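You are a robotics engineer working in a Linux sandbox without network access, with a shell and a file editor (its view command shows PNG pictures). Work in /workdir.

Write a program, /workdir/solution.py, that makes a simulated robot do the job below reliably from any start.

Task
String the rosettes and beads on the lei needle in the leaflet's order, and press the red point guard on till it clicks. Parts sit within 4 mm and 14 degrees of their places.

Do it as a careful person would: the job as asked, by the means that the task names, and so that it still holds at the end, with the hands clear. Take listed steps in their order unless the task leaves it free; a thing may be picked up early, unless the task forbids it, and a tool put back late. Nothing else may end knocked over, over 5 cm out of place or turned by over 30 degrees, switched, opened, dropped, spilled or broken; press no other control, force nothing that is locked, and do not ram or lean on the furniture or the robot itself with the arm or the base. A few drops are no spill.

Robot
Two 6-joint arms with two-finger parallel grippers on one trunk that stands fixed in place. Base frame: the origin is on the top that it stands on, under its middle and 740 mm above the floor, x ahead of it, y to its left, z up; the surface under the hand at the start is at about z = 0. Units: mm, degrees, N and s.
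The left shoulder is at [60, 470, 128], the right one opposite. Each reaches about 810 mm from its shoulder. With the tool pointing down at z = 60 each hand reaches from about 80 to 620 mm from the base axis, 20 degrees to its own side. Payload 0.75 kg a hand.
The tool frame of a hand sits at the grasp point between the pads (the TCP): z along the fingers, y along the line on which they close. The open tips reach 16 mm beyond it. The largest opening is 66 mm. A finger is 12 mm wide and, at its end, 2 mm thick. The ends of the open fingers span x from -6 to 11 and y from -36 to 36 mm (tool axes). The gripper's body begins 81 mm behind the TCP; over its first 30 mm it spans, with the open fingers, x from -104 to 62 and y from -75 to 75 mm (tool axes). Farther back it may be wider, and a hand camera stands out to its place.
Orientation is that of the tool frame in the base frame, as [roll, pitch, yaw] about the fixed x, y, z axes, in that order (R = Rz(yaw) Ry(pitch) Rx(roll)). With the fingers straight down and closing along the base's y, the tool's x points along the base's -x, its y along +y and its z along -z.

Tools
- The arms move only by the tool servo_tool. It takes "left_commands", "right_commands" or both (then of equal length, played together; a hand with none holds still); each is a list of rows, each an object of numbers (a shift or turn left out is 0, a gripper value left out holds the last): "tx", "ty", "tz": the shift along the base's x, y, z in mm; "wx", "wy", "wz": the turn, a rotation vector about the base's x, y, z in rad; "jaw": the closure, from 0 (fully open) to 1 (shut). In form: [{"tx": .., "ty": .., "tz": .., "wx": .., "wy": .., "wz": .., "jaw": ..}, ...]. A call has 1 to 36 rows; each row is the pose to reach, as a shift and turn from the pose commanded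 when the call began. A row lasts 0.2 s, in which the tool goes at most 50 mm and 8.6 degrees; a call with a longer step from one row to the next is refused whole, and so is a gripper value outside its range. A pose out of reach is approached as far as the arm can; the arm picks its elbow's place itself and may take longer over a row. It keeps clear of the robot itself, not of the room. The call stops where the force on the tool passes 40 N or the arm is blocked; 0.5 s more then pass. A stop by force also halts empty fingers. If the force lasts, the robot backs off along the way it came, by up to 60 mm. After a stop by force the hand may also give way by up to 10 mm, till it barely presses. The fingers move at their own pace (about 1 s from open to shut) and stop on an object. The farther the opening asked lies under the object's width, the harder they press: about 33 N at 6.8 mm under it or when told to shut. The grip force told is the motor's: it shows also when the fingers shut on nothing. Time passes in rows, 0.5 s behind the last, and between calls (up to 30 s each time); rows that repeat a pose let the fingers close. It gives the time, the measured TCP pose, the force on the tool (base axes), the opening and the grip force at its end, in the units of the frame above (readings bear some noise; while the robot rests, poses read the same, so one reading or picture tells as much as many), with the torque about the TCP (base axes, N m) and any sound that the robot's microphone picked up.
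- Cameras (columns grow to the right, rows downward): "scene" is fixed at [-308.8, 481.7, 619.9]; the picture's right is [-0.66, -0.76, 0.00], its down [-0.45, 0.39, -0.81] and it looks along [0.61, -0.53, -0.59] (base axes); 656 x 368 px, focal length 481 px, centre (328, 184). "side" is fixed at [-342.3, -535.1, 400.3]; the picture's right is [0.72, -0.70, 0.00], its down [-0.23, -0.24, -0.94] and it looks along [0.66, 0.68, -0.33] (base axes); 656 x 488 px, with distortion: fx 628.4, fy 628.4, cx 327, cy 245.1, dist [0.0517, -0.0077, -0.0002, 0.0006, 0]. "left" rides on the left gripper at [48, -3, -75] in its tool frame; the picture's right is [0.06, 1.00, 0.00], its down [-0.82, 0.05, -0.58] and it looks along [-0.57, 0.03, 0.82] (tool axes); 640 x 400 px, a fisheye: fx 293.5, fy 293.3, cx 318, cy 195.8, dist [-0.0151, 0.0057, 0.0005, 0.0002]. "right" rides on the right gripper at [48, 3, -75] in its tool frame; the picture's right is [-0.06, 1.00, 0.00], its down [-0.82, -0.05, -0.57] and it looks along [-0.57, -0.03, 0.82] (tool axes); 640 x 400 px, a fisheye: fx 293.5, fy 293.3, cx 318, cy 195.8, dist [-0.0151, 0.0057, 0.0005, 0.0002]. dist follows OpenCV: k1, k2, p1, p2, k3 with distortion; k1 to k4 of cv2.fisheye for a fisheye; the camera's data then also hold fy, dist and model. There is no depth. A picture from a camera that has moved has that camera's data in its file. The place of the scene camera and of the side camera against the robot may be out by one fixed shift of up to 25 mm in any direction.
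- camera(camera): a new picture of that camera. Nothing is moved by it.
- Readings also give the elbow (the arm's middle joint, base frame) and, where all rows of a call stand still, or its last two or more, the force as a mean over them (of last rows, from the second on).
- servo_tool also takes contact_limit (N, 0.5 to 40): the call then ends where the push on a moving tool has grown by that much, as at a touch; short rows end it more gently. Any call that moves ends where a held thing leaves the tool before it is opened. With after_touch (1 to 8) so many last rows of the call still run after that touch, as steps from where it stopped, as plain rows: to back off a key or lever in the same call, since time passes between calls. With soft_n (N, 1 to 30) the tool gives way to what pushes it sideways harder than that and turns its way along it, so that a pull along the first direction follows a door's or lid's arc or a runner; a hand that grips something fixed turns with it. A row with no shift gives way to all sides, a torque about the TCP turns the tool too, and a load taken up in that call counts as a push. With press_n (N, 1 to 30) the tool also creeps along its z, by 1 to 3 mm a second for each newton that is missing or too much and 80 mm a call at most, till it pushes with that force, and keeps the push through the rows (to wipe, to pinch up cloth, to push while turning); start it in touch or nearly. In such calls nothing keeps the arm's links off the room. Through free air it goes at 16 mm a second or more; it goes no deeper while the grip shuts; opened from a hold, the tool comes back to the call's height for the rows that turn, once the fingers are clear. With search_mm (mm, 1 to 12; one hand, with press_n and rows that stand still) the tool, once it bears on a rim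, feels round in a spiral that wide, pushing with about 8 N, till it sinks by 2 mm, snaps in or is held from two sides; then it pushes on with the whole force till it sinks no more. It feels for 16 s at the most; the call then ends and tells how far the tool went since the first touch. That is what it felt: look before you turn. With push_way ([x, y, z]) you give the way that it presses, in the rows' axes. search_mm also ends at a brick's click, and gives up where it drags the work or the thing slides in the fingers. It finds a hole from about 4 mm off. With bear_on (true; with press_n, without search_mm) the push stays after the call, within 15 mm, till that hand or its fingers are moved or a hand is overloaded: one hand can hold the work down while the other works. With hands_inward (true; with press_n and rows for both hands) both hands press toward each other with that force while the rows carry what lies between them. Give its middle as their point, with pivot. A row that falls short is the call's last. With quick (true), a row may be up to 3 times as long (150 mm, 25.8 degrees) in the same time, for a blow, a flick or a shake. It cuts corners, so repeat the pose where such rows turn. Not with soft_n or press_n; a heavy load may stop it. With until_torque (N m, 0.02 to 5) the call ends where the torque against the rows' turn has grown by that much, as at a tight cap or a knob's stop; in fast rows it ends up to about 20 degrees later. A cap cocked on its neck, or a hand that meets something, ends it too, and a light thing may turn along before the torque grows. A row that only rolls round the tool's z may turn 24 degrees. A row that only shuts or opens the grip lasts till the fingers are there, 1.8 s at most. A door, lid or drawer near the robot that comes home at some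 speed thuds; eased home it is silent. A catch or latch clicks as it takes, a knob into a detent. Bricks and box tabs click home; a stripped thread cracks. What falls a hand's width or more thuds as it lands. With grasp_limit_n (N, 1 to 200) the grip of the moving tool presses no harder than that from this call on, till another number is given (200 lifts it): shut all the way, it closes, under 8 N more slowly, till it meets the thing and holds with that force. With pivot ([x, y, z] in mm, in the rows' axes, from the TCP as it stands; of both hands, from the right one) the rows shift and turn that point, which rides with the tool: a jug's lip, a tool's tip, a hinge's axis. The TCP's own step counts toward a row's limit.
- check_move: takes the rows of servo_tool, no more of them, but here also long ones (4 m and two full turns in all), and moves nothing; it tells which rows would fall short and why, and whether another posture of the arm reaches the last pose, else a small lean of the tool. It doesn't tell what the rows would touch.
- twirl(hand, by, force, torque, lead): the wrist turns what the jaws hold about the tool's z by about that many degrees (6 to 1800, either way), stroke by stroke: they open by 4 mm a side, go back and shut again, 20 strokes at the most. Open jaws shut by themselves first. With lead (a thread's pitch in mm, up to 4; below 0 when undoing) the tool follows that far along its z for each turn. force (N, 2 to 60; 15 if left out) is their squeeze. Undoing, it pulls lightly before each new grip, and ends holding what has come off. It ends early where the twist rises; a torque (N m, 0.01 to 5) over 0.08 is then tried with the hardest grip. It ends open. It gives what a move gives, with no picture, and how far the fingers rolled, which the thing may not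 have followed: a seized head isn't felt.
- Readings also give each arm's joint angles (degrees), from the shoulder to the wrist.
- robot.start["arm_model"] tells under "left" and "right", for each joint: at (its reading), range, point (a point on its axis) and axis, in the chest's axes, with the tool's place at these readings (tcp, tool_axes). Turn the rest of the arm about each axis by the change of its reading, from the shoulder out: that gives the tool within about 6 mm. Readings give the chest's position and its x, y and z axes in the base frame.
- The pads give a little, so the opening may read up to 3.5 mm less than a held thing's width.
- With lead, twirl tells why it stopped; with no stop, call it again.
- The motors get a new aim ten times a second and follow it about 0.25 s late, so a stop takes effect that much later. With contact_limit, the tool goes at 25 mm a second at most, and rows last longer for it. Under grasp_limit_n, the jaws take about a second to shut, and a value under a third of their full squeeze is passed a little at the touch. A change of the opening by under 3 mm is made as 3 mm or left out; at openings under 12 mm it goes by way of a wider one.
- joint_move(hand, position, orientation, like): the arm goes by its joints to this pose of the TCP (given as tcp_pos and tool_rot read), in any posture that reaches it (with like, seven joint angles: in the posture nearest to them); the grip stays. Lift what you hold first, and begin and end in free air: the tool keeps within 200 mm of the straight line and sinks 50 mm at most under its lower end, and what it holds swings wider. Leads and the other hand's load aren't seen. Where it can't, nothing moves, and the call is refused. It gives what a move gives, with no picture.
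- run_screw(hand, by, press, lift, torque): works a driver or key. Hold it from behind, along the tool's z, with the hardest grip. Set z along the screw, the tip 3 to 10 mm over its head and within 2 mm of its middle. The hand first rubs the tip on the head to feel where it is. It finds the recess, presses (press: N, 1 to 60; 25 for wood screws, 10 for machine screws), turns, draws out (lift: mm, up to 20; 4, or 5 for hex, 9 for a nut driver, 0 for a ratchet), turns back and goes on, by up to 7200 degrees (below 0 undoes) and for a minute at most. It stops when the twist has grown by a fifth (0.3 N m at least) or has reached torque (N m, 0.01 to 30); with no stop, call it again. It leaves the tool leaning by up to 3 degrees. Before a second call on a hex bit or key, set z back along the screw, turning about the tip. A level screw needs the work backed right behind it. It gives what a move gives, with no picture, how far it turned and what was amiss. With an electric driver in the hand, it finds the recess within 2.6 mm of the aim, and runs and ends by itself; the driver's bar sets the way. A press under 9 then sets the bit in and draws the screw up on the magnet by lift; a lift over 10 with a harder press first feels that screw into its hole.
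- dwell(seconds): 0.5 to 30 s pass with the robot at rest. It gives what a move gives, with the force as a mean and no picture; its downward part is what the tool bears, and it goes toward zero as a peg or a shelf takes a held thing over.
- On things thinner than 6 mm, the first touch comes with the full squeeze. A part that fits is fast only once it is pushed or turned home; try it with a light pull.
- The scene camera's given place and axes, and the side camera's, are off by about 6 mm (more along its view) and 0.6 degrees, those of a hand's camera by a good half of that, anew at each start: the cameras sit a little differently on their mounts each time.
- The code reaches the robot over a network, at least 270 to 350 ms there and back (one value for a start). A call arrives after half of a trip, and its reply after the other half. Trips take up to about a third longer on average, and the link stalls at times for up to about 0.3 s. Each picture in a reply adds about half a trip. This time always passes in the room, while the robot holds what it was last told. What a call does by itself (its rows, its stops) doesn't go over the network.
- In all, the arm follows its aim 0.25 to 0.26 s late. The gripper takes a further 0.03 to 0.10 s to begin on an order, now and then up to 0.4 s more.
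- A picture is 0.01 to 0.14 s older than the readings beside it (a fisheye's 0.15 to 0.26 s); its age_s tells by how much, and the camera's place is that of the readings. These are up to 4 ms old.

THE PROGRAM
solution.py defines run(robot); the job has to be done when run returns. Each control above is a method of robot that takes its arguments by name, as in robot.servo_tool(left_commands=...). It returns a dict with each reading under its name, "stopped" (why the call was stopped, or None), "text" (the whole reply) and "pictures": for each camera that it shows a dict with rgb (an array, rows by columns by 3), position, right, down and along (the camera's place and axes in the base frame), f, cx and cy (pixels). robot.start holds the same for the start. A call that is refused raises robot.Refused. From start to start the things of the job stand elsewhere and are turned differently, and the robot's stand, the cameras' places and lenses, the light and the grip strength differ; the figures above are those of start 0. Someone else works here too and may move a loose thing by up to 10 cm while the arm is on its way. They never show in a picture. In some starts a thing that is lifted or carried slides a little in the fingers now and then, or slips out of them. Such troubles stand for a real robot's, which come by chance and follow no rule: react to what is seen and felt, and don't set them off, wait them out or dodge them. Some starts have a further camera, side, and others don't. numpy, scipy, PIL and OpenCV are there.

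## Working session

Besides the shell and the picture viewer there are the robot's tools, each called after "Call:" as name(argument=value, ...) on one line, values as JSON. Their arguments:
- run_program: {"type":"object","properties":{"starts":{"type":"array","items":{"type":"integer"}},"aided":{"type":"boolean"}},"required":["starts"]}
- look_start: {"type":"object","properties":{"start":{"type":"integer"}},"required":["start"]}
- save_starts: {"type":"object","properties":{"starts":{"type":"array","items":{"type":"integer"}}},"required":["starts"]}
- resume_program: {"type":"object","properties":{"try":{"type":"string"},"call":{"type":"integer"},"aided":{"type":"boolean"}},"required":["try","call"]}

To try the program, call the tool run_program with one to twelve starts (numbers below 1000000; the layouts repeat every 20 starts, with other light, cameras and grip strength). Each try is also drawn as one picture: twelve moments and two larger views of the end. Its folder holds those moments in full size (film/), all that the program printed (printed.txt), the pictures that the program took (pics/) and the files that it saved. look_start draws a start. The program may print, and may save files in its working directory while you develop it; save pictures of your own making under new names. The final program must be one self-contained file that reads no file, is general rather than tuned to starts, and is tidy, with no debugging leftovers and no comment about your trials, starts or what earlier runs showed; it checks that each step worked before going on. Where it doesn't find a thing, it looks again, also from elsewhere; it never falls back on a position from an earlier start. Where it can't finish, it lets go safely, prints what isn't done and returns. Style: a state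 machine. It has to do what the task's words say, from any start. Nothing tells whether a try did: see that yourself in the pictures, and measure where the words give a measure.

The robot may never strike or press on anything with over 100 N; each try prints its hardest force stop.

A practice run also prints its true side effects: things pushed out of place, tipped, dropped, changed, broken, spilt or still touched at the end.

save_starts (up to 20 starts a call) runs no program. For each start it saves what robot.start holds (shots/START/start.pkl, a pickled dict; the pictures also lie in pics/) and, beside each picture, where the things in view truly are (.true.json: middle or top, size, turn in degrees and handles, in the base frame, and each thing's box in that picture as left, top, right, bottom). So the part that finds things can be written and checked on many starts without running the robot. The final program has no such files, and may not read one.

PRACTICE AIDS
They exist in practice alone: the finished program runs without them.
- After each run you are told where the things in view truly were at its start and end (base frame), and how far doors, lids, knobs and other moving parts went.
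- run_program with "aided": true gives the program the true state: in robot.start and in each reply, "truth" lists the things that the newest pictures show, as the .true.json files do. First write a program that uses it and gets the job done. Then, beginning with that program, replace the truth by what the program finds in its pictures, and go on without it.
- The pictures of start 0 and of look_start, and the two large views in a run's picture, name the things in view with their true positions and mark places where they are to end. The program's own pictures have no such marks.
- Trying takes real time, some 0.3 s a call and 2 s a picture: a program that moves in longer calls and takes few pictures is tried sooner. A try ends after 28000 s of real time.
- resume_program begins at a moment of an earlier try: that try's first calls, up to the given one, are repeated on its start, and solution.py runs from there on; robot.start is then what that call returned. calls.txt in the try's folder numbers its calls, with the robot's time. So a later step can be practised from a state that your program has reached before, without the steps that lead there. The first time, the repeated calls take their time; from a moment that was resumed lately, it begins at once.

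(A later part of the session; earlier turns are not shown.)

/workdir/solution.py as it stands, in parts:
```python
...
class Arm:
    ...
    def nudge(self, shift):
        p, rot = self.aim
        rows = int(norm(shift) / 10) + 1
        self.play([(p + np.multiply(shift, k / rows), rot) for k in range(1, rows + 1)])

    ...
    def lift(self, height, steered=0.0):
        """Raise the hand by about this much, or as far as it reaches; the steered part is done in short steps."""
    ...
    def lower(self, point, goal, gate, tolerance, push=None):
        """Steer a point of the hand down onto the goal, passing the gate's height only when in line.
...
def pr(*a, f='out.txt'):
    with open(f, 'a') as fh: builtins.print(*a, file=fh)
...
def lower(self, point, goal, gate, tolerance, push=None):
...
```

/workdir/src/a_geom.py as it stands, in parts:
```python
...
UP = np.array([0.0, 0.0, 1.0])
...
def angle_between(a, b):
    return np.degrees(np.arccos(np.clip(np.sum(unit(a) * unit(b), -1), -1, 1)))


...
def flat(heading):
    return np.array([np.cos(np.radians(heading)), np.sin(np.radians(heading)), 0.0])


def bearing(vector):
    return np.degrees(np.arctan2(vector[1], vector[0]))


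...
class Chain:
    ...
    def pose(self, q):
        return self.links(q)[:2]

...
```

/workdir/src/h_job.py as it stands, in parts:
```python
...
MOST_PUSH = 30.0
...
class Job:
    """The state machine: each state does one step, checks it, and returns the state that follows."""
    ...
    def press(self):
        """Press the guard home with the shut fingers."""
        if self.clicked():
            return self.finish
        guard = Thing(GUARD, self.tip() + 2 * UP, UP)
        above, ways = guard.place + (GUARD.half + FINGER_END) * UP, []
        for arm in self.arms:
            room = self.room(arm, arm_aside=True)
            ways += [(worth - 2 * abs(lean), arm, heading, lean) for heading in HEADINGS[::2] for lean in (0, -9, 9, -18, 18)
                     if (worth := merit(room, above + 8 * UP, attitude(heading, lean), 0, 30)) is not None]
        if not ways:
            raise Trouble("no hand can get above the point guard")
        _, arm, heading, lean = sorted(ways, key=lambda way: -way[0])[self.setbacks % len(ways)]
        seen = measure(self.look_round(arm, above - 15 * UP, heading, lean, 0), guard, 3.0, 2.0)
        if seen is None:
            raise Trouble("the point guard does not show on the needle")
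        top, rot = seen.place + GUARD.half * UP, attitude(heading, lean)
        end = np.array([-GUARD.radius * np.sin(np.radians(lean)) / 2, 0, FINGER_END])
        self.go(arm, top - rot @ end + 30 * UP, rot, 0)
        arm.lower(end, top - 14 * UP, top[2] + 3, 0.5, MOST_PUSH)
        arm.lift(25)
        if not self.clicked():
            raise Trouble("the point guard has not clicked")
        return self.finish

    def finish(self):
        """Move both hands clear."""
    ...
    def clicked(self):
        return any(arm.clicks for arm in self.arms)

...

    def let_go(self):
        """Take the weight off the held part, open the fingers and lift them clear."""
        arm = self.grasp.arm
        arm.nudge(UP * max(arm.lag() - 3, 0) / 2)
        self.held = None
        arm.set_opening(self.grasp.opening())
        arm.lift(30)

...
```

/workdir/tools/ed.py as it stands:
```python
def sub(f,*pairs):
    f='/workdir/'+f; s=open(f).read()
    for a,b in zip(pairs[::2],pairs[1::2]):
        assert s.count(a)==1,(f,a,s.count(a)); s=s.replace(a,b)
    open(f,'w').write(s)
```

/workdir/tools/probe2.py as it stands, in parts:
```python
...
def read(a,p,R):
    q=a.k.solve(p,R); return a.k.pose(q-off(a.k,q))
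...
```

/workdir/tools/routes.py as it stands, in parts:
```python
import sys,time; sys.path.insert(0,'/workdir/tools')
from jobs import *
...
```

```bash
cd /workdir; cat dev/rec.py | head -120; awk '$1+0>=789 && $1+0<=889' runs/039_start125/trace.txt | cut -c1-170 | head -130
```

```text
import pickle, os, sys, time, traceback, builtins
np.set_printoptions(suppress=True, linewidth=220, precision=2)
_OUT = []; NOTE = ['']; CALLS = [0]; JOB = [None]; TRUTH = [None]
def pr(*a, f='out.txt'):
    with open(f, 'a') as fh: builtins.print(*a, file=fh)
def print(*a):
    pr('>>>', *a)
    if 'Not done' in a[0] or 'has clicked' in a[0]: builtins.print(*a)
NV = [0]
def _look(self):
    CALLS[0] += 1
    rep = self.robot.camera(camera=self.hand); pic = rep['pictures'][self.hand]
    v = View(self, pic); v.truth = TRUTH[0] = rep.get('truth'); v.index = NV[0]; NV[0] += 1
    f = sys._getframe(1); tag = f.f_code.co_name + '<' + f.f_back.f_code.co_name
    r = dict(hand=self.hand, q=self.q.copy(), width=self.width, truth=v.truth, errors=self.errors.copy(), white=self.white, tag=tag, note=NOTE[0], call=CALLS[0])
    r['pic'] = dict(pic); r['pic']['rgb'] = cv2.imencode('.png', np.asarray(pic['rgb']))[1]
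    with open('views.pkl', 'ab') as fh: pickle.dump(r, fh)
    return v
Arm.look = _look
_note = Arm.note
def note(self, reply):
    _note(self, reply)
    if reply is self.robot.start: return
    CALLS[0] += 1; self.squeeze = reply[self.hand + '_gripper_force']
    if 'out of reach' in reply['text']: pr('    OOR', [l for l in reply['text'].split('\n') if 'out of reach' in l], np.degrees(self.q).round())
    if reply.get('heard') or reply.get('stopped'): pr('    call', CALLS[0], 'heard', reply.get('heard'), 'stopped', reply.get('stopped'), 'w', self.width, 'F', self.force, 'at', self.pose()[0])
    if TRACE: TRACE[-1].append(np.r_[self.pose()[0] + self.pose()[1] @ TRACE[0][0] - TRACE[0][1], self.force[2], self.chain.pose(self.q)[0]])
Arm.note = note
TRACE = []
_lower = Arm.lower
def lower(self, point, goal, gate, tolerance, push=None):
    p, R = self.pose(); TRACE[:] = [(point, goal), [np.r_[p + R @ point - goal, self.force[2], 0, 0, 0]]]; c0 = CALLS[0]; out = None; lag0 = self.lag()
    try:
        out = _lower(self, point, goal, gate, tolerance, push); return out
    finally:
        T = np.array(TRACE[1]); TRACE.clear(); g = gate - goal[2]; ent = T[(T[:, 2] < g + 0.3) & (T[:, 2] > g - 6)]
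        pr('    lower calls %d-%d short %s start %s lag %.0f>%.0f entry %.2f after %.2f end %s Fz %.1f rot %.1f' % (c0, CALLS[0], out if out is None else round(out, 1), T[0, :3].round(0), lag0, self.lag(), norm(ent[:, :2]).max() if len(ent) else -1,
           norm(T[T[:, 2] < g, :2]).max() if (T[:, 2] < g).any() else -1, T[-1, :3].round(1), T[-1, 3], np.degrees(norm(turn_vector(self.aim[1] @ self.chain.pose(self.q)[1].T)))))
        pr(NOTE[0], c0, self.hand, 'gate', g, '\n', T[:, :4].T.round(1), f='trace.txt')
Arm.lower = lower
_mcd = Arm.may_come_down
def mcd(self, p, rot):
    ok = _mcd(self, p, rot); q = self.chain.solve(p, rot); CALLS[0] += 1
    pr('    vet h%.0f l%.0f w%.0f %s read-est %s' % (bearing(rot[:, 0]), np.degrees(np.arcsin(rot[2, 0])), self.width, ok, (self.chain.pose(q - self.bend(q))[0] - p).round())); return ok
Arm.may_come_down = mcd
_agrees = agrees
def agrees(t, ev):
    measure.info = max(misfit(t, e) for e in ev), [len(e[1]) for e in ev], [e[2] is not None for e in ev], [e[1] for e in ev], [e[2] for e in ev]
    return _agrees(t, ev)
_measure = measure
def measure(views, thing, *a):
    measure.info = None; m = _measure(views, thing, *a); i = measure.info
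    with open('meas.pkl', 'ab') as fh: pickle.dump(([v.index for v in views], thing.kind.name, thing.place, thing.axis, a + (thing.pinch,), sys._getframe(1).f_code.co_name + '<' + sys._getframe(2).f_code.co_name, m and (m.place, m.axis, m.scale), i and i[:3]), fh)
    s = '    %s v%s %s: ' % (sys._getframe(2 if sys._getframe(1).f_code.co_name == 'seek' else 1).f_code.co_name, [v.index for v in views], thing.kind.name)
    if m is None: s += 'NONE %s' % (i and ('%.2f' % i[0], i[1]),)
    else:
        s += 'd%s tilt %.0f fit %.2f n%s m%s s%.2f' % ((m.place - thing.place).round(1), angle_between(m.axis, UP), i[0], i[1], [int(x) for x in i[2]], m.scale)
        T = [t for t in views[-1].truth or [] if thing.kind.name in t['name']]
        if T:
            t = min(T, key=lambda t: norm(np.array(t['centre']) - m.place)); c = np.array(t['centre'], float)
            s += ' | err %s true %s tilt %s' % ((m.place - c)[:2 if thing.kind is STAND else 3].round(1), c, t['tilt'])
    if not (thing.kind is STAND and m and 'set_up' in s): pr(s)
    return m
def _state(name):
    f = getattr(Job, name)
    def g(self):
        JOB[0] = self; NOTE[0] = (name, self.strung); c = CALLS[0]; gr = self.grasp
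        if name in ('choose', 'survey', 'search', 'recover', 'press'):
            with open('job.pkl', 'ab') as fh: pickle.dump((c, name, snapshot(self)), fh)
        if name not in ('take', 'carry', 'release'): pr('[%d] %s %d' % (c, name, self.strung), '%s %s h%.0f l%.0f u%s %s' % (gr.thing.kind.name, gr.arm.hand, gr.heading, gr.lean, gr.upright, gr.thing.place.round()) if name == 'inspect' else '')
        try: return f(self)
        except Trouble: raise
        except Exception: pr(traceback.format_exc()); raise
        finally:
            if name == 'survey': pr('    things', [(t.kind.name[:9], *map(int, t.place)) for t in self.loose], self.stand and self.stand.place)
            if name == 'sight_needle': pr('    stations', [s and (s.heading, s.stand.place, s.tips) for s in self.stations.values()])
            if name == 'take': pr('    width %.1f squeeze %.1f held' % (gr.arm.width, gr.arm.squeeze), self.held and self.held.place, 'wanted', gr.point())
    g.__name__ = name; setattr(Job, name, g)
for _n in 'survey sight_needle choose search inspect take lay_down carry thread release check_needle press finish recover give_up'.split(): _state(_n)
def snapshot(j):
    T = lambda t: t and (t.kind.name, t.place, t.axis)
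    return dict(arms=[(a.errors, a.white, a.aim, a.mount, a.clicks, a.q, a.width, a.shut) for a in j.arms], arm=j.arm and j.arm.hand, easel=j.easel, board=j.board, pins=j.pins, stand=T(j.stand), loose=[T(t) for t in j.loose], strung=j.strung,
                stations={a.hand: s and (s.heading, s.lookout, T(s.stand), dict(s.tips)) for a, s in j.stations.items()})
def restore(j, d):
    K = {k.name: k for k in KINDS}; T = lambda t: t and Thing(K[t[0]], t[1], t[2]); A = {a.hand: a for a in j.arms}
    for a, x in zip(j.arms, d['arms']): a.errors, a.white, a.aim, a.mount, a.clicks, a.q, a.width, a.shut = x
    j.arm = A.get(d['arm']); j.easel, j.board, j.pins, j.stand, j.loose, j.strung = d['easel'], d['board'], d['pins'], T(d['stand']), [T(t) for t in d['loose']], d['strung']
    j.stations = {A[h]: s and Station(s[0], s[1], T(s[2]), s[3]) for h, s in d['stations'].items()}
def dump_start(robot): pickle.dump({k: v for k, v in robot.start.items()}, open('start.pkl', 'wb'))
def run(robot):
    dump_start(robot); t = time.time(); Job(robot).run(); pr('real time %.0f cpu %.0f' % (time.time() - t, time.process_time()))
```

```bash
cd /workdir; for f in runs/03[0-9]_*/out.txt; do echo -n "$(dirname $f | cut -c6-) "; awk '/\] press 13/{p=1} p&&/lower calls/{printf "%s | ", $0} END{print ""}' $f | sed 's/  */ /g; s/lower calls//g' | cut -c1-330; done
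```

```text
030_start24 
030_start28   764-782 short 12.8 start [-0. 1. 43.] lag -1>23 entry 0.97 after 0.97 end [ 0.4 0.6 12.8] Fz 21.2 rot 1.6 | 
030_start31   918-935 short 11.6 start [ 1. -5. 34.] lag -10>19 entry 0.73 after 0.73 end [ 0.4 -0.6 11.6] Fz 15.9 rot 2.2 | 
030_start32   875-898 short 10.9 start [ 1. -2. 43.] lag -1>16 entry 0.88 after 0.88 end [ 0.3 -0.1 10.9] Fz 16.6 rot 1.9 | 
030_start35   924-947 short 11.9 start [ 4. -4. 32.] lag -11>22 entry 0.87 after 0.87 end [-0. -0.9 11.9] Fz 19.4 rot 3.4 | 
030_start36 
030_start38   852-867 short 12.4 start [-0. 2. 36.] lag -8>14 entry 0.71 after 0.71 end [ 0.7 0.2 12.4] Fz 14.0 rot 2.0 | 
030_start47   996-1019 short 10.5 start [ 3. 2. 47.] lag 3>18 entry 1.04 after 0.64 end [ 0.4 0.1 10.5] Fz 15.7 rot 2.1 | 
032_start37   1125-1145 short 12.8 start [ 3. -4. 33.] lag -11>24 entry 0.52 after 0.52 end [-0.2 0.2 12.8] Fz 22.6 rot 3.1 | 
032_start39 
032_start40   769-792 short 12.0 start [-1. -3. 35.] lag -9>24 entry 0.56 after 0.56 end [ 0.5 -0. 12. ] Fz 25.1 rot 1.8 | 
032_start43   805-820 short 11.1 start [-1. 2. 43.] lag -1>16 entry 0.74 after 0.74 end [ 0.4 0. 11.1] Fz 14.5 rot 1.9 | 
032_start44 
032_start49   806-821 short 12.6 start [-2. -4. 38.] lag -7>16 entry 0.84 after 0.84 end [ 0.7 -0.4 12.6] Fz 14.1 rot 0.6 | 
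032_start53   867-885 short 11.0 start [ 2. 1. 33.] lag -11>20 entry 0.73 after 0.73 end [-0.2 0.3 11. ] Fz 22.4 rot 2.7 | 
032_start56 
035_start39 
035_start44 
035_start49 
035_start56 
035_start59 
035_start64 
035_start67 
035_start79 
036_start52   892-917 short 11.6 start [-1. -3. 39.] lag -5>20 entry 1.48 after 1.48 end [ 0.4 -0. 11.6] Fz 18.5 rot 1.2 | 
036_start57   883-902 short 10.8 start [ 1. 4. 34.] lag -9>21 entry 1.40 after 0.71 end [-0.1 -0.1 10.8] Fz 17.5 rot 0.9 | 
036_start69   891-907 short 11.3 start [ 2. -1. 45.] lag 0>18 entry 0.58 after 0.58 end [ 0.4 -0.2 11.3] Fz 14.7 rot 2.4 | 
036_start76   827-844 short 12.0 start [-2. -2. 37.] lag -7>21 entry 0.64 after 0.64 end [ 0.4 0.1 12. ] Fz 19.4 rot 0.9 | 
036_start78   804-820 short 11.7 start [ 1. 4. 34.] lag -9>16 entry 0.56 after 0.56 end [ 0.4 -0. 11.7] Fz 13.8 rot 2.3 | 
036_start84   870-888 short 11.0 start [ 2. 3. 44.] lag 0>27 entry 1.07 after 1.07 end [ 0.1 -0. 11. ] Fz 18.6 rot 2.6 | 
036_start87   878-904 short 12.2 start [ 3. 5. 38.] lag -6>21 entry 0.59 after 0.59 end [ 0.3 0.2 12.2] Fz 21.6 rot 2.0 | 
036_start99   842-864 short 11.5 start [-4. 10. 36.] lag -8>31 entry 0.84 after 0.84 end [ 0.3 0.1 11.5] Fz 23.1 rot 2.7 | 
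039_start121   812-826 short 11.3 start [-1. -3. 43.] lag -1>18 entry 1.14 after 1.14 end [-0.7 0.4 11.3] Fz 18.3 rot 1.1 | 
039_start123   821-838 short 11.8 start [-2. 1. 46.] lag 2>16 entry 1.00 after 1.00 end [ 0.4 -0.5 11.8] Fz 15.1 rot 2.0 | 
039_start125   789-814 short None start [ 0. -3. 37.] lag -7>26 entry 2.58 after 2.58 end [-2.3 -1.1 12. ] Fz 19.1 rot 3.5 |  822-847 short 12.2 start [ 0. 5. 34.] lag -10>44 entry 0.92 after 0.92 end [ 0.2 0.4 12.2] Fz 33.0 rot 6.3 |  855-886 short None start [-1. -2. 37.] lag -7>43 entry 3.27 after 3.27 end [ 3.1 1.1 13. ] Fz 31.9 rot 5.5 
039_start127   887-905 short 12.1 start [ 1. 3. 46.] lag 2>22 entry 0.69 after 0.69 end [-0.2 0.7 12.1] Fz 18.7 rot 2.4 | 
039_start132   907-926 short 11.2 start [-0. 0. 46.] lag 2>21 entry 0.98 after 0.98 end [-1. -0.1 11.2] Fz 21.4 rot 2.3 | 
039_start133   935-955 short 10.3 start [ 2. -0. 42.] lag -2>18 entry 1.06 after 1.06 end [-0. 0.5 10.3] Fz 17.8 rot 2.7 | 
039_start134   794-810 short 11.7 start [-1. 0. 45.] lag 1>16 entry 0.74 after 0.74 end [-0.4 0.3 11.7] Fz 14.5 rot 2.1 | 
039_start135   819-838 short 11.7 start [ 2. -2. 36.] lag -8>25 entry 1.61 after 1.61 end [ 0.1 0.4 11.7] Fz 19.9 rot 3.2 | 
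039_start136 
039_start142   815-838 short 11.8 start [-2. 2. 34.] lag -10>17 entry 0.61 after 0.61 end [ 0.1 -0. 11.8] Fz 15.9 rot 2.4 | 
039_start148   866-882 short 12.1 start [-3. 0. 47.] lag 3>16 entry 0.85 after 0.85 end [ 0.7 -0.2 12.1] Fz 16.7 rot 0.6 | 
039_start150   819-836 short 10.8 start [ 3. -2. 36.] lag -8>18 entry 1.41 after 1.41 end [ 0.2 -0.6 10.8] Fz 14.4 rot 2.5 | 
```

```bash
cd /workdir; grep -A6 "'press'" runs/039_start125/trace.txt | cut -c1-260; grep -A6 "'press'" runs/036_start99/trace.txt | cut -c1-260; grep -n "guard" runs/039_start125/out.txt | cut -c1-200; sed -n 1,60p src/f_parts.py
```

```text
('press', 13) 789 left gate 17.0 
 [[ 0.3 -0.4 -0.5 -0.5 -0.7 -0.8 -0.5 -0.6 -0.5 -0.5 -0.4 -0.5  0.1  0.7  0.7  0.6  0.5  0.6  0.6  0.6  0.6  0.5  0.6  0.3 -1.2 -2.3]
 [-2.9 -0.7 -0.7  0.   0.1  0.   0.4  0.8  0.9  0.7  0.6  0.4 -0.6 -2.1 -0.9 -0.6 -0.2 -0.6 -0.1 -0.1 -0.   0.2 -0.1  0.5 -1.1 -1.1]
 [37.4 29.8 24.4 22.1 19.9 18.6 17.3 17.3 17.6 18.5 18.8 19.8 20.1 17.1 14.5 13.  13.  13.  13.1 13.1 13.1 12.8 12.9 12.6 12.5 12. ]
 [ 3.7  1.2  1.2  2.2  1.3  1.5  1.5  0.4  0.  -0.7 -1.1 -0.6 -1.1  1.1  1.5  3.3  4.8  7.6  7.7 10.4 11.  11.7 13.8 15.9 16.8 19.1]]
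('press', 13) 822 right gate 17.0 
 [[ 0.4 -0.1 -0.6  0.1 -0.1  0.1  0.2  0.2  0.4  0.2  0.4  0.5  0.5  0.4  0.4  0.3  0.3  0.3  0.5  0.6  0.8  0.7  0.7  0.6  0.4  0.2]
 [ 4.8  2.7  0.3  0.4 -0.3 -0.1 -0.3 -0.2  0.  -0.7 -0.3  0.1  0.1  0.1  0.2  0.1  0.2  0.2  0.3  0.5  0.5  0.5  0.4  0.5  0.6  0.4]
 [33.9 28.7 23.3 21.5 19.  17.9 17.1 14.7 12.6 12.5 12.5 12.5 12.5 12.4 12.5 12.5 12.5 12.5 12.4 12.5 12.5 12.5 12.4 12.4 12.4 12.2]
 [ 1.8  0.9  1.1  0.9  1.6  1.5  1.3  1.8  2.2  4.1  4.7  7.7  8.7 10.1 11.1 12.8 15.1 15.6 18.  19.7 21.2 24.  25.2 29.5 30.4 33. ]]
('press', 13) 855 left gate 17.0 
 [[-0.6 -1.2 -1.  -1.6 -0.8 -0.4  0.6  0.7  0.7  0.9  0.8  0.7  0.6 -0.7 -1.3 -1.  -1.  -1.2 -0.9 -0.3  0.1  0.1 -0.2 -0.8 -0.4 -0.5 -0.6 -0.4 -0.6 -0.3  1.9  3.1]
 [-2.4 -1.  -0.6 -0.   0.2 -0.5  0.3  0.5  0.6  0.   0.1  0.2  0.1 -0.3 -0.2  0.  -0.1  0.1 -0.3 -0.6 -0.8 -0.9 -0.1  0.1 -0.9 -0.7 -0.7 -0.6 -0.7 -0.9 -0.3  1.1]
 [36.8 29.9 24.4 21.5 22.  21.8 17.7 17.7 17.8 17.4 17.4 17.6 17.7 16.1 14.2 13.3 13.3 13.3 13.3 13.1 13.1 13.1 13.2 13.2 13.1 13.1 13.1 13.1 13.1 13.1 13.1 13. ]
 [ 2.4  2.6  2.1  2.3  1.   2.1  1.9  0.6  0.4  1.8  1.1  0.3  1.2  1.8  1.9  2.4  3.2  6.2  7.2  9.  10.5 11.5 13.6 14.8 15.7 18.3 20.1 22.6 24.4 27.2 28.9 31.9]]
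('press', 13) 842 right gate 17.0 
 [[-3.8 -0.9 -1.2  0.2  0.  -0.2 -0.2  0.1  0.2  0.2  0.5  0.4  0.4  0.5  0.4  0.4  0.4  0.4  0.1  0.5  0.6  0.6  0.3]
 [10.4  4.9  2.5  1.4  0.5 -0.  -0.4  0.1  0.2 -0.3  0.2  0.1  0.   0.1 -0.1 -0.2  0.1  0.2 -0.8  0.2  0.3  0.3  0.1]
 [35.8 28.7 23.7 23.3 21.7 19.7 18.2 17.4 17.1 13.2 12.8 12.8 12.8 12.8 12.7 12.7 12.7 12.7 12.6 12.5 12.4 12.4 11.5]
 [ 2.5  1.9  2.2  2.1  1.9  1.7  1.9  0.4  0.9  1.6  4.1  5.6  6.3  7.8  9.6 10.9 13.3 14.2 14.8 17.1 19.7 21.7 23.1]]
192:[726] inspect 12 point guard left h-105 l30 u30.0 [288.  37.  16.]
193:    inspect v[118, 119] point guard: d[ 0.4  3.4 -1.1] tilt 86 fit 0.13 n[60, 60] m[0, 0] s0.97 | err [-1.3  0.1 -0.8] true [290.  40.  16.] tilt 90
195:[732] inspect 12 point guard left h29 l-28 u58.0 [289.  40.  15.]
196:    inspect v[120, 121] point guard: d[-1.1 -2.1  0.7] tilt 88 fit 0.40 n[60, 60] m[0, 0] s0.97 | err [-2.4 -2.  -0.1] true [290.  40.  16.] tilt 90
198:    take v[122] point guard: d[-0.4 -0.3  0. ] tilt 88 fit 0.08 n[60] m[0] s0.98 | err [-2.8 -2.3 -0.1] true [290.  40.  16.] tilt 90
203:    check_hold v[124] point guard: d[ 0.5 -0.4 -0.4] tilt 3 fit 0.14 n[34] m[0] s0.98 | err [-0.5 -0.9 -2.8] true [210.   5. 246.] tilt 4
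205:    check_hold v[125] point guard: d[ 0.  -0.3 -0.7] tilt 6 fit 0.16 n[22] m[0] s0.99 | err [-0.3 -1.7 -2.8] true [209.   1. 200.] tilt 3
207:    on_needle v[126] point guard: d[-0.4 -1.  -2.3] tilt 2 fit 0.41 n[60] m[0] s0.99 | err [-2.2 -1.7 -2.3] true [209.   1. 199.] tilt 0
208:>>> The point guard is on the needle.
211:    press v[127, 128] point guard: d[ 2.5 -1.7 -0.5] tilt 1 fit 0.43 n[60, 60] m[0, 0] s0.97 | err [ 0.1 -2.5 -0.5] true [209.   1. 199.] tilt 0
217:    press v[129, 130] point guard: d[-0.1  3.4 -0. ] tilt 7 fit 0.31 n[60, 60] m[0, 0] s0.98 | err [-2.5  1.6  1. ] true [209.   2. 198.] tilt 8
219:>>> Setback: the point guard has not clicked.
223:    press v[131, 132] point guard: d[ 1.4 -2.8 -1.8] tilt 7 fit 0.35 n[60, 60] m[0, 0] s0.99 | err [-1.  -2.6 -0.8] true [209.   0. 198.] tilt 8
231:>>> The lei is strung and the point guard has clicked on.


# ----------------------------------------------------------------------------- measuring from close by

NEEDLE_TIP, COLLAR_TOP, DISC_TOP = 197.0, 35.0, 27.0
HOLE_RIM = (2.0, 3.1)  # radii just inside and just outside a hole's edge
GLOSS = 0.95  # a bead's rim mirrors its surroundings, so it looks this much narrower than it is
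PROFILES = {"rosette": [(21.7, -4), (23.6, -1.5), (23.6, 1.5), (21.7, 4)],
            "guard": [(7.0, -10.5), (7.0, 2.5), (6.4, 5.4), (4.9, 8.1), (2.7, 9.9), (0.5, 10.5)],
            "disc": [(55.0, -9), (55.0, 5), (51.0, 9)]}


@dataclass(eq=False)
class Thing:
    """A part, or the stand, with its middle and the direction of its hole (None until seen from close by)."""
    kind: Kind
    place: np.ndarray
    axis: np.ndarray = None
    scale: float = 1.0
    pinch: tuple = (0.0, 0.0, 0.0)  # the way along which it is squashed; its square is the share of the width lost

    def shaped(self, offsets):
        return self.scale * (offsets - (offsets @ self.pinch)[..., None] * self.pinch)

    def stands(self):
        return self.axis is None or abs(self.axis[2]) > (0.98 if self.kind.form == "rosette" else 0.9)

    def height(self):
        """How high its middle lies above what it rests on."""
        if self.stands():
            return self.kind.half
        return self.kind.radius * norm(self.axis[:2]) + self.kind.half if self.kind.form == "rosette" else self.kind.radius

    def post(self):
        size = max(self.kind.radius, self.kind.half)
        return (*self.place[:2], size, self.place[2] + (self.height() if self.kind.form == "rosette" else size))


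def lattice(reach, count):
    """Level shifts in a square grid."""
    steps = np.linspace(-reach, reach, count)
    return np.array([(x, y, 0.0) for x in steps for y in steps])


def circle(count):
    angles = np.linspace(0, 2 * np.pi, count, endpoint=False)
    return np.column_stack([np.cos(angles), np.sin(angles)])


def silhouette(view, thing):
    """The corners of a thing's outline in the picture, and the outward normals of the sides that follow them."""
    kind, axis = thing.kind, thing.axis
    if kind.form == "bead":
        angles = np.linspace(-1, 1, 13) * np.arcsin(kind.half / kind.radius)
        rings = kind.radius * np.column_stack([GLOSS * np.cos(angles), np.sin(angles)])
    else:
        rings = np.array(PROFILES[kind.form])
    points = rings[:, 1, None, None] * axis + rings[:, 0, None, None] * (circle(48) @ np.array(across(axis)))
    pixels = view.project(thing.place + thing.shaped(points.reshape(-1, 3)))
    corners = pixels[cv2.convexHull(pixels.astype(np.float32), returnPoints=False)[:, 0]]
```

```bash
cd /workdir; cat dev/res.py; cat tools/ed.py; sed -n 60,233p src/f_parts.py
```

```text
def run(robot):
    d, call = open('/workdir/dev/resume.txt').read().split()[:2]; call = int(call); d = '/workdir/' + d
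    st = pickle.load(open(d + '/start.pkl', 'rb')); pickle.dump(st, open('start.pkl', 'wb')); now = robot.start
    class R0: start = st
    job = Job(R0); snap = None
    with open(d + '/job.pkl', 'rb') as fh:
        while True:
            try: c, name, s = pickle.load(fh)
            except EOFError: break
            if c == call and snap is None: snap = name, s
    restore(job, snap[1]); CALLS[0] = call
    for a in job.arms:
        a.robot = robot; a.squeeze = 0
        if a.hand + '_tcp_pos' in now: _note(a, now)
    job.survey_, job.survey = job.survey, getattr(job, snap[0]); t = time.time()
    job.run(); pr('real time %.0f cpu %.0f' % (time.time() - t, time.process_time()))
def sub(f,*pairs):
    f='/workdir/'+f; s=open(f).read()
    for a,b in zip(pairs[::2],pairs[1::2]):
        assert s.count(a)==1,(f,a,s.count(a)); s=s.replace(a,b)
    open(f,'w').write(s)
    corners = pixels[cv2.convexHull(pixels.astype(np.float32), returnPoints=False)[:, 0]]
    return corners, unit(np.roll(corners, -1, 0) - corners)[:, ::-1] * [1, -1]


def edges(view, thing, reach):
    """Pixels on the thing's true outline, sought within reach (a share of its size) of the expected one."""
    kind = thing.kind
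    corners, normals = silhouette(view, thing)
    sides = np.roll(corners, -1, 0) - corners
    way = np.r_[0, np.cumsum(norm(sides))]
    marks = np.linspace(0, way[-1], 60, endpoint=False)
    side = np.searchsorted(way, marks, "right") - 1
    starts, normals = corners[side] + unit(sides[side]) * (marks - way[side])[:, None], normals[side]
    reach = max(reach * way[-1] / (2 * np.pi), 2.5)
    steps = np.arange(-reach - 3, reach + 3.1, 0.5)
    lines = starts[:, None] + steps[:, None] * normals[:, None]
    rgb = sum(view.colours(lines + k * normals[:, None, ::-1] * [1, -1]) for k in (-1, 0, 1)) / 3
    change = norm(rgb[:, 8:-4] - rgb[:, 4:-8])
    if kind.hue is None:
        body = np.median(view.colours(0.8 * starts + 0.2 * view.project(thing.place)), 0)
        brighter = np.log((rgb.mean(-1) + 12) / (body.mean() + 12))
        likeness = np.exp(-(brighter / 0.45) ** 2 - (np.abs(tint(rgb) - tint(body)) / 0.15) ** 2)
    else:
        turned = tint(rgb) * np.exp(-1j * np.radians(kind.hue))
        likeness = np.clip((turned.real - 1.5 * np.abs(turned.imag)) / kind.strength - 0.3, 0, 1)
        if kind is STAND:
            change = 200 * (turned.real[:, 4:-8] - turned.real[:, 8:-4])
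    score = change * (likeness[:, :-12] - likeness[:, 12:])
    rows, best = np.arange(len(starts)), score.argmax(1)
    weights = np.maximum(change - 0.6 * change[rows, best, None], 0) * (np.abs(np.arange(score.shape[1]) - best[:, None]) <= 3)
    found = starts + normals * ((weights @ steps[6:-6]) / np.maximum(weights.sum(1), 1e-9))[:, None]
    beyond = (found + 3 * normals).astype(np.float32)[:, None]
    covered = cv2.remap(view.hidden(), beyond, None, cv2.INTER_NEAREST, borderValue=1)[:, 0] > 0
    return found[~covered & (score[rows, best] > 5) & (change[rows, best] > 0)]


def mouth(view, thing, axis, spread):
    """The pixel of the hole's mouth, sought within spread (degrees) of the axis, or None if none stands out."""
    grid = lattice(1, 61)[:, :2]
    offsets, towards = grid[norm(grid) <= 1] @ np.array(across(axis)), view.eye()[0] - thing.place
    axis = axis * np.sign(axis @ towards)
    if thing.kind.form == "bead":
        normals = apply(turn(offsets * np.radians(spread)), axis)
        normals = normals[angle_between(normals, towards) < 68]
        spots = thing.place + thing.kind.half * normals
    else:
        spots, normals = thing.place + thing.kind.half * axis + 5 * offsets, np.tile(axis, (len(offsets), 1))
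    if not len(spots) or thing.kind.form not in ("bead", "rosette"):
        return None
    first = unit(np.cross(normals, across(axis)[0]))
    spokes = thing.shaped(circle(16) @ np.stack([first, np.cross(normals, first)], 1))
    inner, outer = (np.log(view.colours(view.project(spots[:, None] + radius * spokes)) + 12) for radius in HOLE_RIM)
    contrast = norm(outer - inner) * np.where((outer - inner).sum(-1) > 0, 1.0, 0.6)
    if thing.kind.form == "bead":  # its hole is darker than its body, unless seen straight through; highlights do not count
        body = np.median(outer, (0, 1))
        on_body = np.abs(tint(np.exp(outer)) - tint(np.exp(body))) < 0.3
        darker = norm(np.maximum(np.minimum(outer, body + 0.15) - inner, 0)) * on_body
        contrast = np.maximum(darker, 0.4 * contrast * (angle_between(normals, towards) < 22)[:, None])
    score = np.sort(contrast, 1)[:, 1:9].mean(1)
    weights = np.maximum(score - 0.7 * score.max(), 0) * (norm(spots - spots[score.argmax()]) < 1.5)
    return view.project(weights @ spots / weights.sum()) if score.max() > 0.2 else None


def shape_misses(thing, evidence):
    """By how much the thing's outline and mouth miss what the views show, with large misses softened."""
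    misses = []
    for view, pixels, opening in evidence:
        corners, normals = silhouette(view, thing)
        misses.append((pixels @ normals.T - np.sum(corners * normals, 1)).max(1))
        if opening is not None:
            facing = np.sign(thing.axis @ (view.eye()[0] - thing.place))
            misses.append(np.tile(view.project(thing.place + facing * (thing.kind.half - 1.0) * thing.axis) - opening, 8))
    misses = np.concatenate(misses) / 0.6
    return np.sign(misses) * np.sqrt(np.log1p(misses ** 2))


def fit_shape(thing, evidence, depth_slack, tilt_slack):
    """The thing shifted, tilted, scaled and squashed a little so as to suit the evidence best."""
    sideways, depth = np.array(across(thing.axis)), unit(thing.place - evidence[-1][0].eye()[0])

    def varied(x):
        return Thing(thing.kind, thing.place + x[:3], turn(np.radians(x[3:5]) @ sideways) @ thing.axis,
                     thing.scale + x[5] / 100, thing.pinch + np.any(thing.pinch) * x[6:] @ sideways / 100)

    def misses(x):
        return np.r_[shape_misses(varied(x), evidence), x[:3] @ depth / depth_slack, x[3:5] / tilt_slack,
                     (varied(x).scale - 1) / 0.02, x[6:] / 10]

    return varied(optimize.least_squares(misses, np.zeros(8), x_scale=[1, 1, 1, 6, 6, 3, 6, 6], ftol=2e-3, max_nfev=15).x)


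def centred(thing, evidence):
    """The thing shifted so that its outline lies evenly among the edge pixels."""
    for _ in range(3):
        slopes, gaps = [0.3 * np.eye(3)], [np.zeros(3)]
        for view, pixels, _ in evidence:
            corners, normals = silhouette(view, thing)
            beyond = pixels @ normals.T - np.sum(corners * normals, 1)
            slopes.append(normals[beyond.argmax(1)] @ (view.project(thing.place + np.eye(3)) - view.project(thing.place)).T)
            gaps.append(beyond.max(1))
        thing = replace(thing, place=thing.place + np.linalg.lstsq(np.vstack(slopes), np.concatenate(gaps), rcond=None)[0])
    return thing


def likely_poses(thing, evidence):
    """The few ways of lying that suit the evidence best, for a part whose axis is not known yet."""
    if thing.kind is GUARD:
        axes = [UP, -UP] + [flat(heading) for heading in range(0, 360, 15)]
        poses = [centred(replace(thing, axis=axis), evidence) for axis in axes]
    else:
        axes = [attitude(heading, lean)[:, 0] for heading in range(0, 360, 15) for lean in (0, 20, 40, 55)]
        poses = [thing] + [replace(thing, axis=axis) for axis in axes]
    best, second = sorted(poses, key=lambda pose: norm(shape_misses(pose, evidence)))[:2]
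    reverse = replace(best, axis=best.axis * [-1, -1, 1])
    return [best, second, centred(reverse, evidence) if thing.kind is GUARD else reverse]


def refined(thing, evidence, depth_slack, tilt_slack):
    """The thing fitted to the evidence and then to its edges sought anew, with these; None if too few show."""
    thing = fit_shape(thing, evidence, depth_slack, tilt_slack)
    evidence = [(view, edges(view, thing, 0.0), opening) for view, _, opening in evidence]
    if min(len(pixels) for _, pixels, _ in evidence) < 12:
        return None
    return fit_shape(thing, evidence, depth_slack, tilt_slack), evidence


def misfit(thing, entry):
    return np.mean(shape_misses(thing, [entry]) ** 2)


def agrees(thing, evidence):
    return max(misfit(thing, entry) for entry in evidence) < 1.25 and abs(thing.scale - 1) < 0.08


def measure(views, thing, depth_slack=6.0, tilt_slack=10.0):
    """The thing as the close views show it, or None if they do not agree on it."""
    known, form = thing.axis is not None, thing.kind.form
    thing = replace(thing, axis=thing.axis if known else UP)
    evidence = [(view, edges(view, thing, 0.7 if form == "guard" and not known else 0.3), None) for view in views]
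    if min(len(pixels) for _, pixels, _ in evidence) < 12:
        return None
    thing = fit_shape(thing, evidence, depth_slack, 0.1)
    if known or form != "bead":
        evidence = [(view, pixels, mouth(view, thing, thing.axis, 30)) for view, pixels, _ in evidence]
    else:
        evidence = [(view, pixels, mouth(view, thing, unit(view.eye()[0] - thing.place), 68)) for view, pixels, _ in evidence]
    starts = likely_poses(thing, evidence) if not known and form in ("bead", "guard") else [thing]
    fits = [fit for start in starts if (fit := refined(start, evidence, depth_slack, tilt_slack))]
    if not fits:
        return None
    thing, evidence = min(fits, key=lambda fit: sum(misfit(centred(fit[0], [entry]), entry) for entry in fit[1]))
    return thing if agrees(thing, evidence) else None


def seek(view, thing, shifts, depth_slack=1.0, tilt_slack=0.1):
    """The thing as one view shows it: where it is expected, or else near one of these shifts from there."""
    found = measure([view], thing, depth_slack, tilt_slack)
    if found is None:
        moved = [replace(thing, place=thing.place + shift) for shift in shifts]
        for guess in sorted(moved, key=lambda t: -len(edges(view, t, 0.15)))[:3]:
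            found = found or measure([view], guess, 2 * depth_slack, tilt_slack)
    return found


def needle_line(view, stand):
    """A level line through the bare needle's point, as its normal and offset, or None if the needle does not show."""
    foot = view.on_level(view.project(stand.place + (COLLAR_TOP - DISC_TOP + STAND.half) * UP), NEEDLE_TIP)
    point = np.r_[stand.place[:2], NEEDLE_TIP]
    normal, shifts = unit(np.cross(UP, point - foot)), np.arange(-7, 7.01, 0.1)
    strip = foot + np.linspace(0.6, 0.95, 12)[:, None] * (point + shifts[:, None, None] * normal - foot)
    profile = np.log(view.colours(view.project(strip)) + 12).mean(1)
    contrast = norm(profile - ndimage.median_filter(profile, (75, 1), mode="nearest"))
    weights = np.maximum(contrast - 0.4 * contrast.max(), 0) * (np.abs(shifts - shifts[contrast.argmax()]) < 2.5)
    return (normal[:2], normal @ point + weights @ shifts / weights.sum()) if contrast.max() > 0.12 else None
```

```bash
cd /workdir; cat > /tmp/e.py <<'EOF'
import sys; sys.path.insert(0,'/workdir/tools')
from ed import sub
sub('src/h_job.py',
'''        arm.lower(end, top - 14 * UP, top[2] + 3, 0.5, MOST_PUSH)
        arm.lift(25)
''','''        try:
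            arm.lower(end, top - 14 * UP, top[2] + 3, 0.5, MOST_PUSH)
            if angle_between(seen.axis, UP) > 4:
                self.straighten(arm, -flat(bearing(seen.axis)))
        finally:
            arm.lift(25)
''',
'''    def let_go(self):
''','''    def straighten(self, arm, way):
        """Draw the top of a cocked guard this way, under the push, until it clicks."""
        start = arm.pose()[0]
        for _ in range(8):
            if self.clicked() or (arm.pose()[0] - start) @ way > 3:
                break
            arm.nudge(1.5 * way)

    def let_go(self):
''')
EOF
python3 /tmp/e.py; grep -n "def flat\|def bearing" -A4 src/a_geom.py
cat > dev/strt.py <<'EOF'
_st = Job.straighten
def _straighten(self, arm, way):
    s = arm.pose()[0]; n0 = arm.nudge
    def n(shift):
        n0(shift); pr('    drag', way.round(2), (arm.pose()[0] - s).round(1), 'F', arm.force, 'clicked', self.clicked())
    arm.nudge = n
    try: _st(self, arm, way)
    finally: del arm.nudge
Job.straighten = _straighten
EOF
echo "runs/039_start125 816" > dev/resume.txt; python3 tools/build.py rec strt res; python3 -c "import ast;ast.parse(open('/workdir/solution.py').read())"; cat tools/build.py; head -3 runs/039_start125/calls.txt
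```

```text
102:def flat(heading):
103-    return np.array([np.cos(np.radians(heading)), np.sin(np.radians(heading)), 0.0])
104-
105-
106:def bearing(vector):
107-    return np.degrees(np.arctan2(vector[1], vector[0]))
108-
109-
110-def attitude(heading, lean):
import sys,glob,os
os.chdir('/workdir')
s=''.join(open(f).read() for f in sorted(glob.glob('src/[a-z]_*.py')))
open('tools/sol.py','w').write(s)
if len(sys.argv)>1 and sys.argv[1]!='final': s+='\n\n'+''.join(open(f'dev/{a}.py').read() for a in sys.argv[1:])
if len(sys.argv)>1: open('solution.py','w').write(s)
1 5.4 s servo_tool
2 10.1 s servo_tool
3 14.6 s servo_tool
```

Call:
resume_program(try="039_start125", call=816, aided=true)

```text
start 125: the program ran to its end; ended at 1452 s after 40 calls; force stops 0; side effects: none; picture: runs/040_start125/film.png
truly, at the start (base frame, mm): large black bead middle [284.0, -320.0, 20.0], turned -108.0 degrees; blue rosette middle [180.0, 285.0, 21.0], turned -90.0 degrees; purple bead middle [84.0, 131.0, 7.0], turned 125.0 degrees; pink rosette middle [180.0, 125.0, 21.0], turned -90.0 degrees; green bead middle [154.0, -317.0, 16.0], turned -97.0 degrees; white rosette middle [180.0, 205.0, 21.0], turned -90.0 degrees; large black bead middle [334.0, -273.0, 20.0], turned 25.0 degrees; pink rosette middle [270.0, 205.0, 21.0], turned -90.0 degrees; purple bead middle [368.0, -163.0, 16.0], turned -47.0 degrees; white rosette middle [270.0, 285.0, 21.0], turned -90.0 degrees; green bead middle [345.0, 48.0, 16.0], turned -77.0 degrees; blue rosette middle [270.0, 125.0, 21.0], turned -90.0 degrees; point guard middle [291.0, 38.0, 16.0], turned 32.0 degrees; lei leaflet middle [508.0, -83.0, 133.0], turned -93.0 degrees; lei needle board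 middle [245.0, 0.0, 12.0], turned -90.0 degrees; needle stand middle [210.0, 0.0, 103.0], turned -90.0 degrees
truly, at the end (base frame, mm): large black bead middle [209.0, 0.0, 119.0], turned 176.0 degrees; blue rosette middle [209.0, 0.0, 178.0], turned -180.0 degrees; purple bead middle [210.0, 0.0, 145.0], turned 122.0 degrees; pink rosette middle [209.0, 1.0, 83.0], turned -87.0 degrees; green bead middle [210.0, 0.0, 167.0], turned 106.0 degrees; white rosette middle [210.0, 0.0, 156.0], turned -179.0 degrees; large black bead middle [210.0, 1.0, 46.0], turned -22.0 degrees; pink rosette middle [210.0, 1.0, 134.0], turned 7.0 degrees; purple bead middle [209.0, 1.0, 72.0], turned 22.0 degrees; white rosette middle [210.0, 1.0, 104.0], turned 7.0 degrees; green bead middle [210.0, 1.0, 94.0], turned -9.0 degrees; blue rosette middle [210.0, 0.0, 61.0], turned 5.0 degrees; point guard middle [209.0, 0.0, 198.0], turned 141.0 degrees; teal t-shirt middle [465.0, -556.0, 28.0], its own corners (two of the hem, then the upper outer ends) [[402.0, -538.0, 2.0], [431.0, -625.0, 2.0], [461.0, -652.0, 1.0], [421.0, -474.0, 1.0]], the middle of its top edge [565.0, -577.0, 2.0], 20% lying open; folded teal t-shirt middle [90.0, -725.0, 31.0], turned -89.0 degrees; folded teal t-shirt middle [100.0, -721.0, 10.0], turned -91.0 degrees
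The lei is strung and the point guard has clicked on.
```

```bash
cd /workdir; ls runs | tail -3; cat runs/040_start125/out.txt | cut -c1-220; cat runs/040_start125/trace.txt | cut -c1-240
```

```text
039_start148
039_start150
040_start125
[816] choose 13 
[816] press 13 
    press v[0, 1] point guard: d[ 2.5 -0.7 -0.8] tilt 9 fit 0.47 n[60, 60] m[0, 0] s0.96 | err [ 0.1 -2.5  0.2] true [209.   2. 198.] tilt 8
    lower calls 821-847 short 12.2 start [ 0. -1. 38.] lag -6>44 entry 1.67 after 1.67 end [ 1.3 -0.4 12.2] Fz 31.8 rot 6.0
    drag [ 0.15 -0.99 -0.  ] [-0.5  0.2  0. ] F [-0.3  1.8 32.1] clicked False
    drag [ 0.15 -0.99 -0.  ] [-0.9  0.3  0. ] F [-1.9  4.7 28.4] clicked False
    drag [ 0.15 -0.99 -0.  ] [-1.6  0.3 -0.1] F [-1.3  7.1 26.2] clicked False
    drag [ 0.15 -0.99 -0.  ] [-1.6  0.1 -0.1] F [-2.2  8.1 26.1] clicked False
    drag [ 0.15 -0.99 -0.  ] [-1.5 -0.2 -0. ] F [-2.7  9.5 26.6] clicked False
    drag [ 0.15 -0.99 -0.  ] [-0.5 -1.   0.2] F [-1.3 10.8 26.8] clicked False
    drag [ 0.15 -0.99 -0.  ] [ 1.3 -4.3  0.5] F [-1.1  6.5 26.4] clicked False
    call 855 heard snap stopped None w 0.0 F [-1.1  3.9 -1.9] at [208.4   -0.47 252.03]
[855] finish 13 
>>> The lei is strung and the point guard has clicked on.
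real time 345 cpu 3
('press', 13) 821 left gate 17.0 
 [[ 0.5 -0.1  0.  -0.2 -0.2 -0.2 -0.2 -0.4 -0.4 -0.7 -0.7 -0.6 -0.7 -0.7 -0.7 -0.5 -0.3 -0.2 -0.2 -0.1  0.4  1.5  1.6  1.6  1.4  1.4  1.3]
 [-1.3 -0.4 -0.2 -0.1  0.  -0.2 -0.5 -0.1 -0.3  0.1 -0.   0.1  0.2  0.1  0.1 -0.1 -0.1 -0.1 -0.  -0.1 -0.2 -0.5 -0.5 -0.5 -0.5 -0.5 -0.4]
 [37.6 29.2 24.6 21.3 19.8 17.9 17.1 15.7 15.4 12.2 11.9 11.9 11.9 11.9 11.9 11.7 11.8 11.8 11.9 11.9 12.1 12.2 12.2 12.3 12.1 12.2 12.2]
 [ 2.2  1.4  2.2  1.8  1.6  0.8  1.6  1.9  2.   1.2  2.5  5.4  4.7  7.9  9.4 11.5 12.6 14.3 15.4 17.1 18.9 20.7 23.  25.5 28.1 30.2 31.8]]
```

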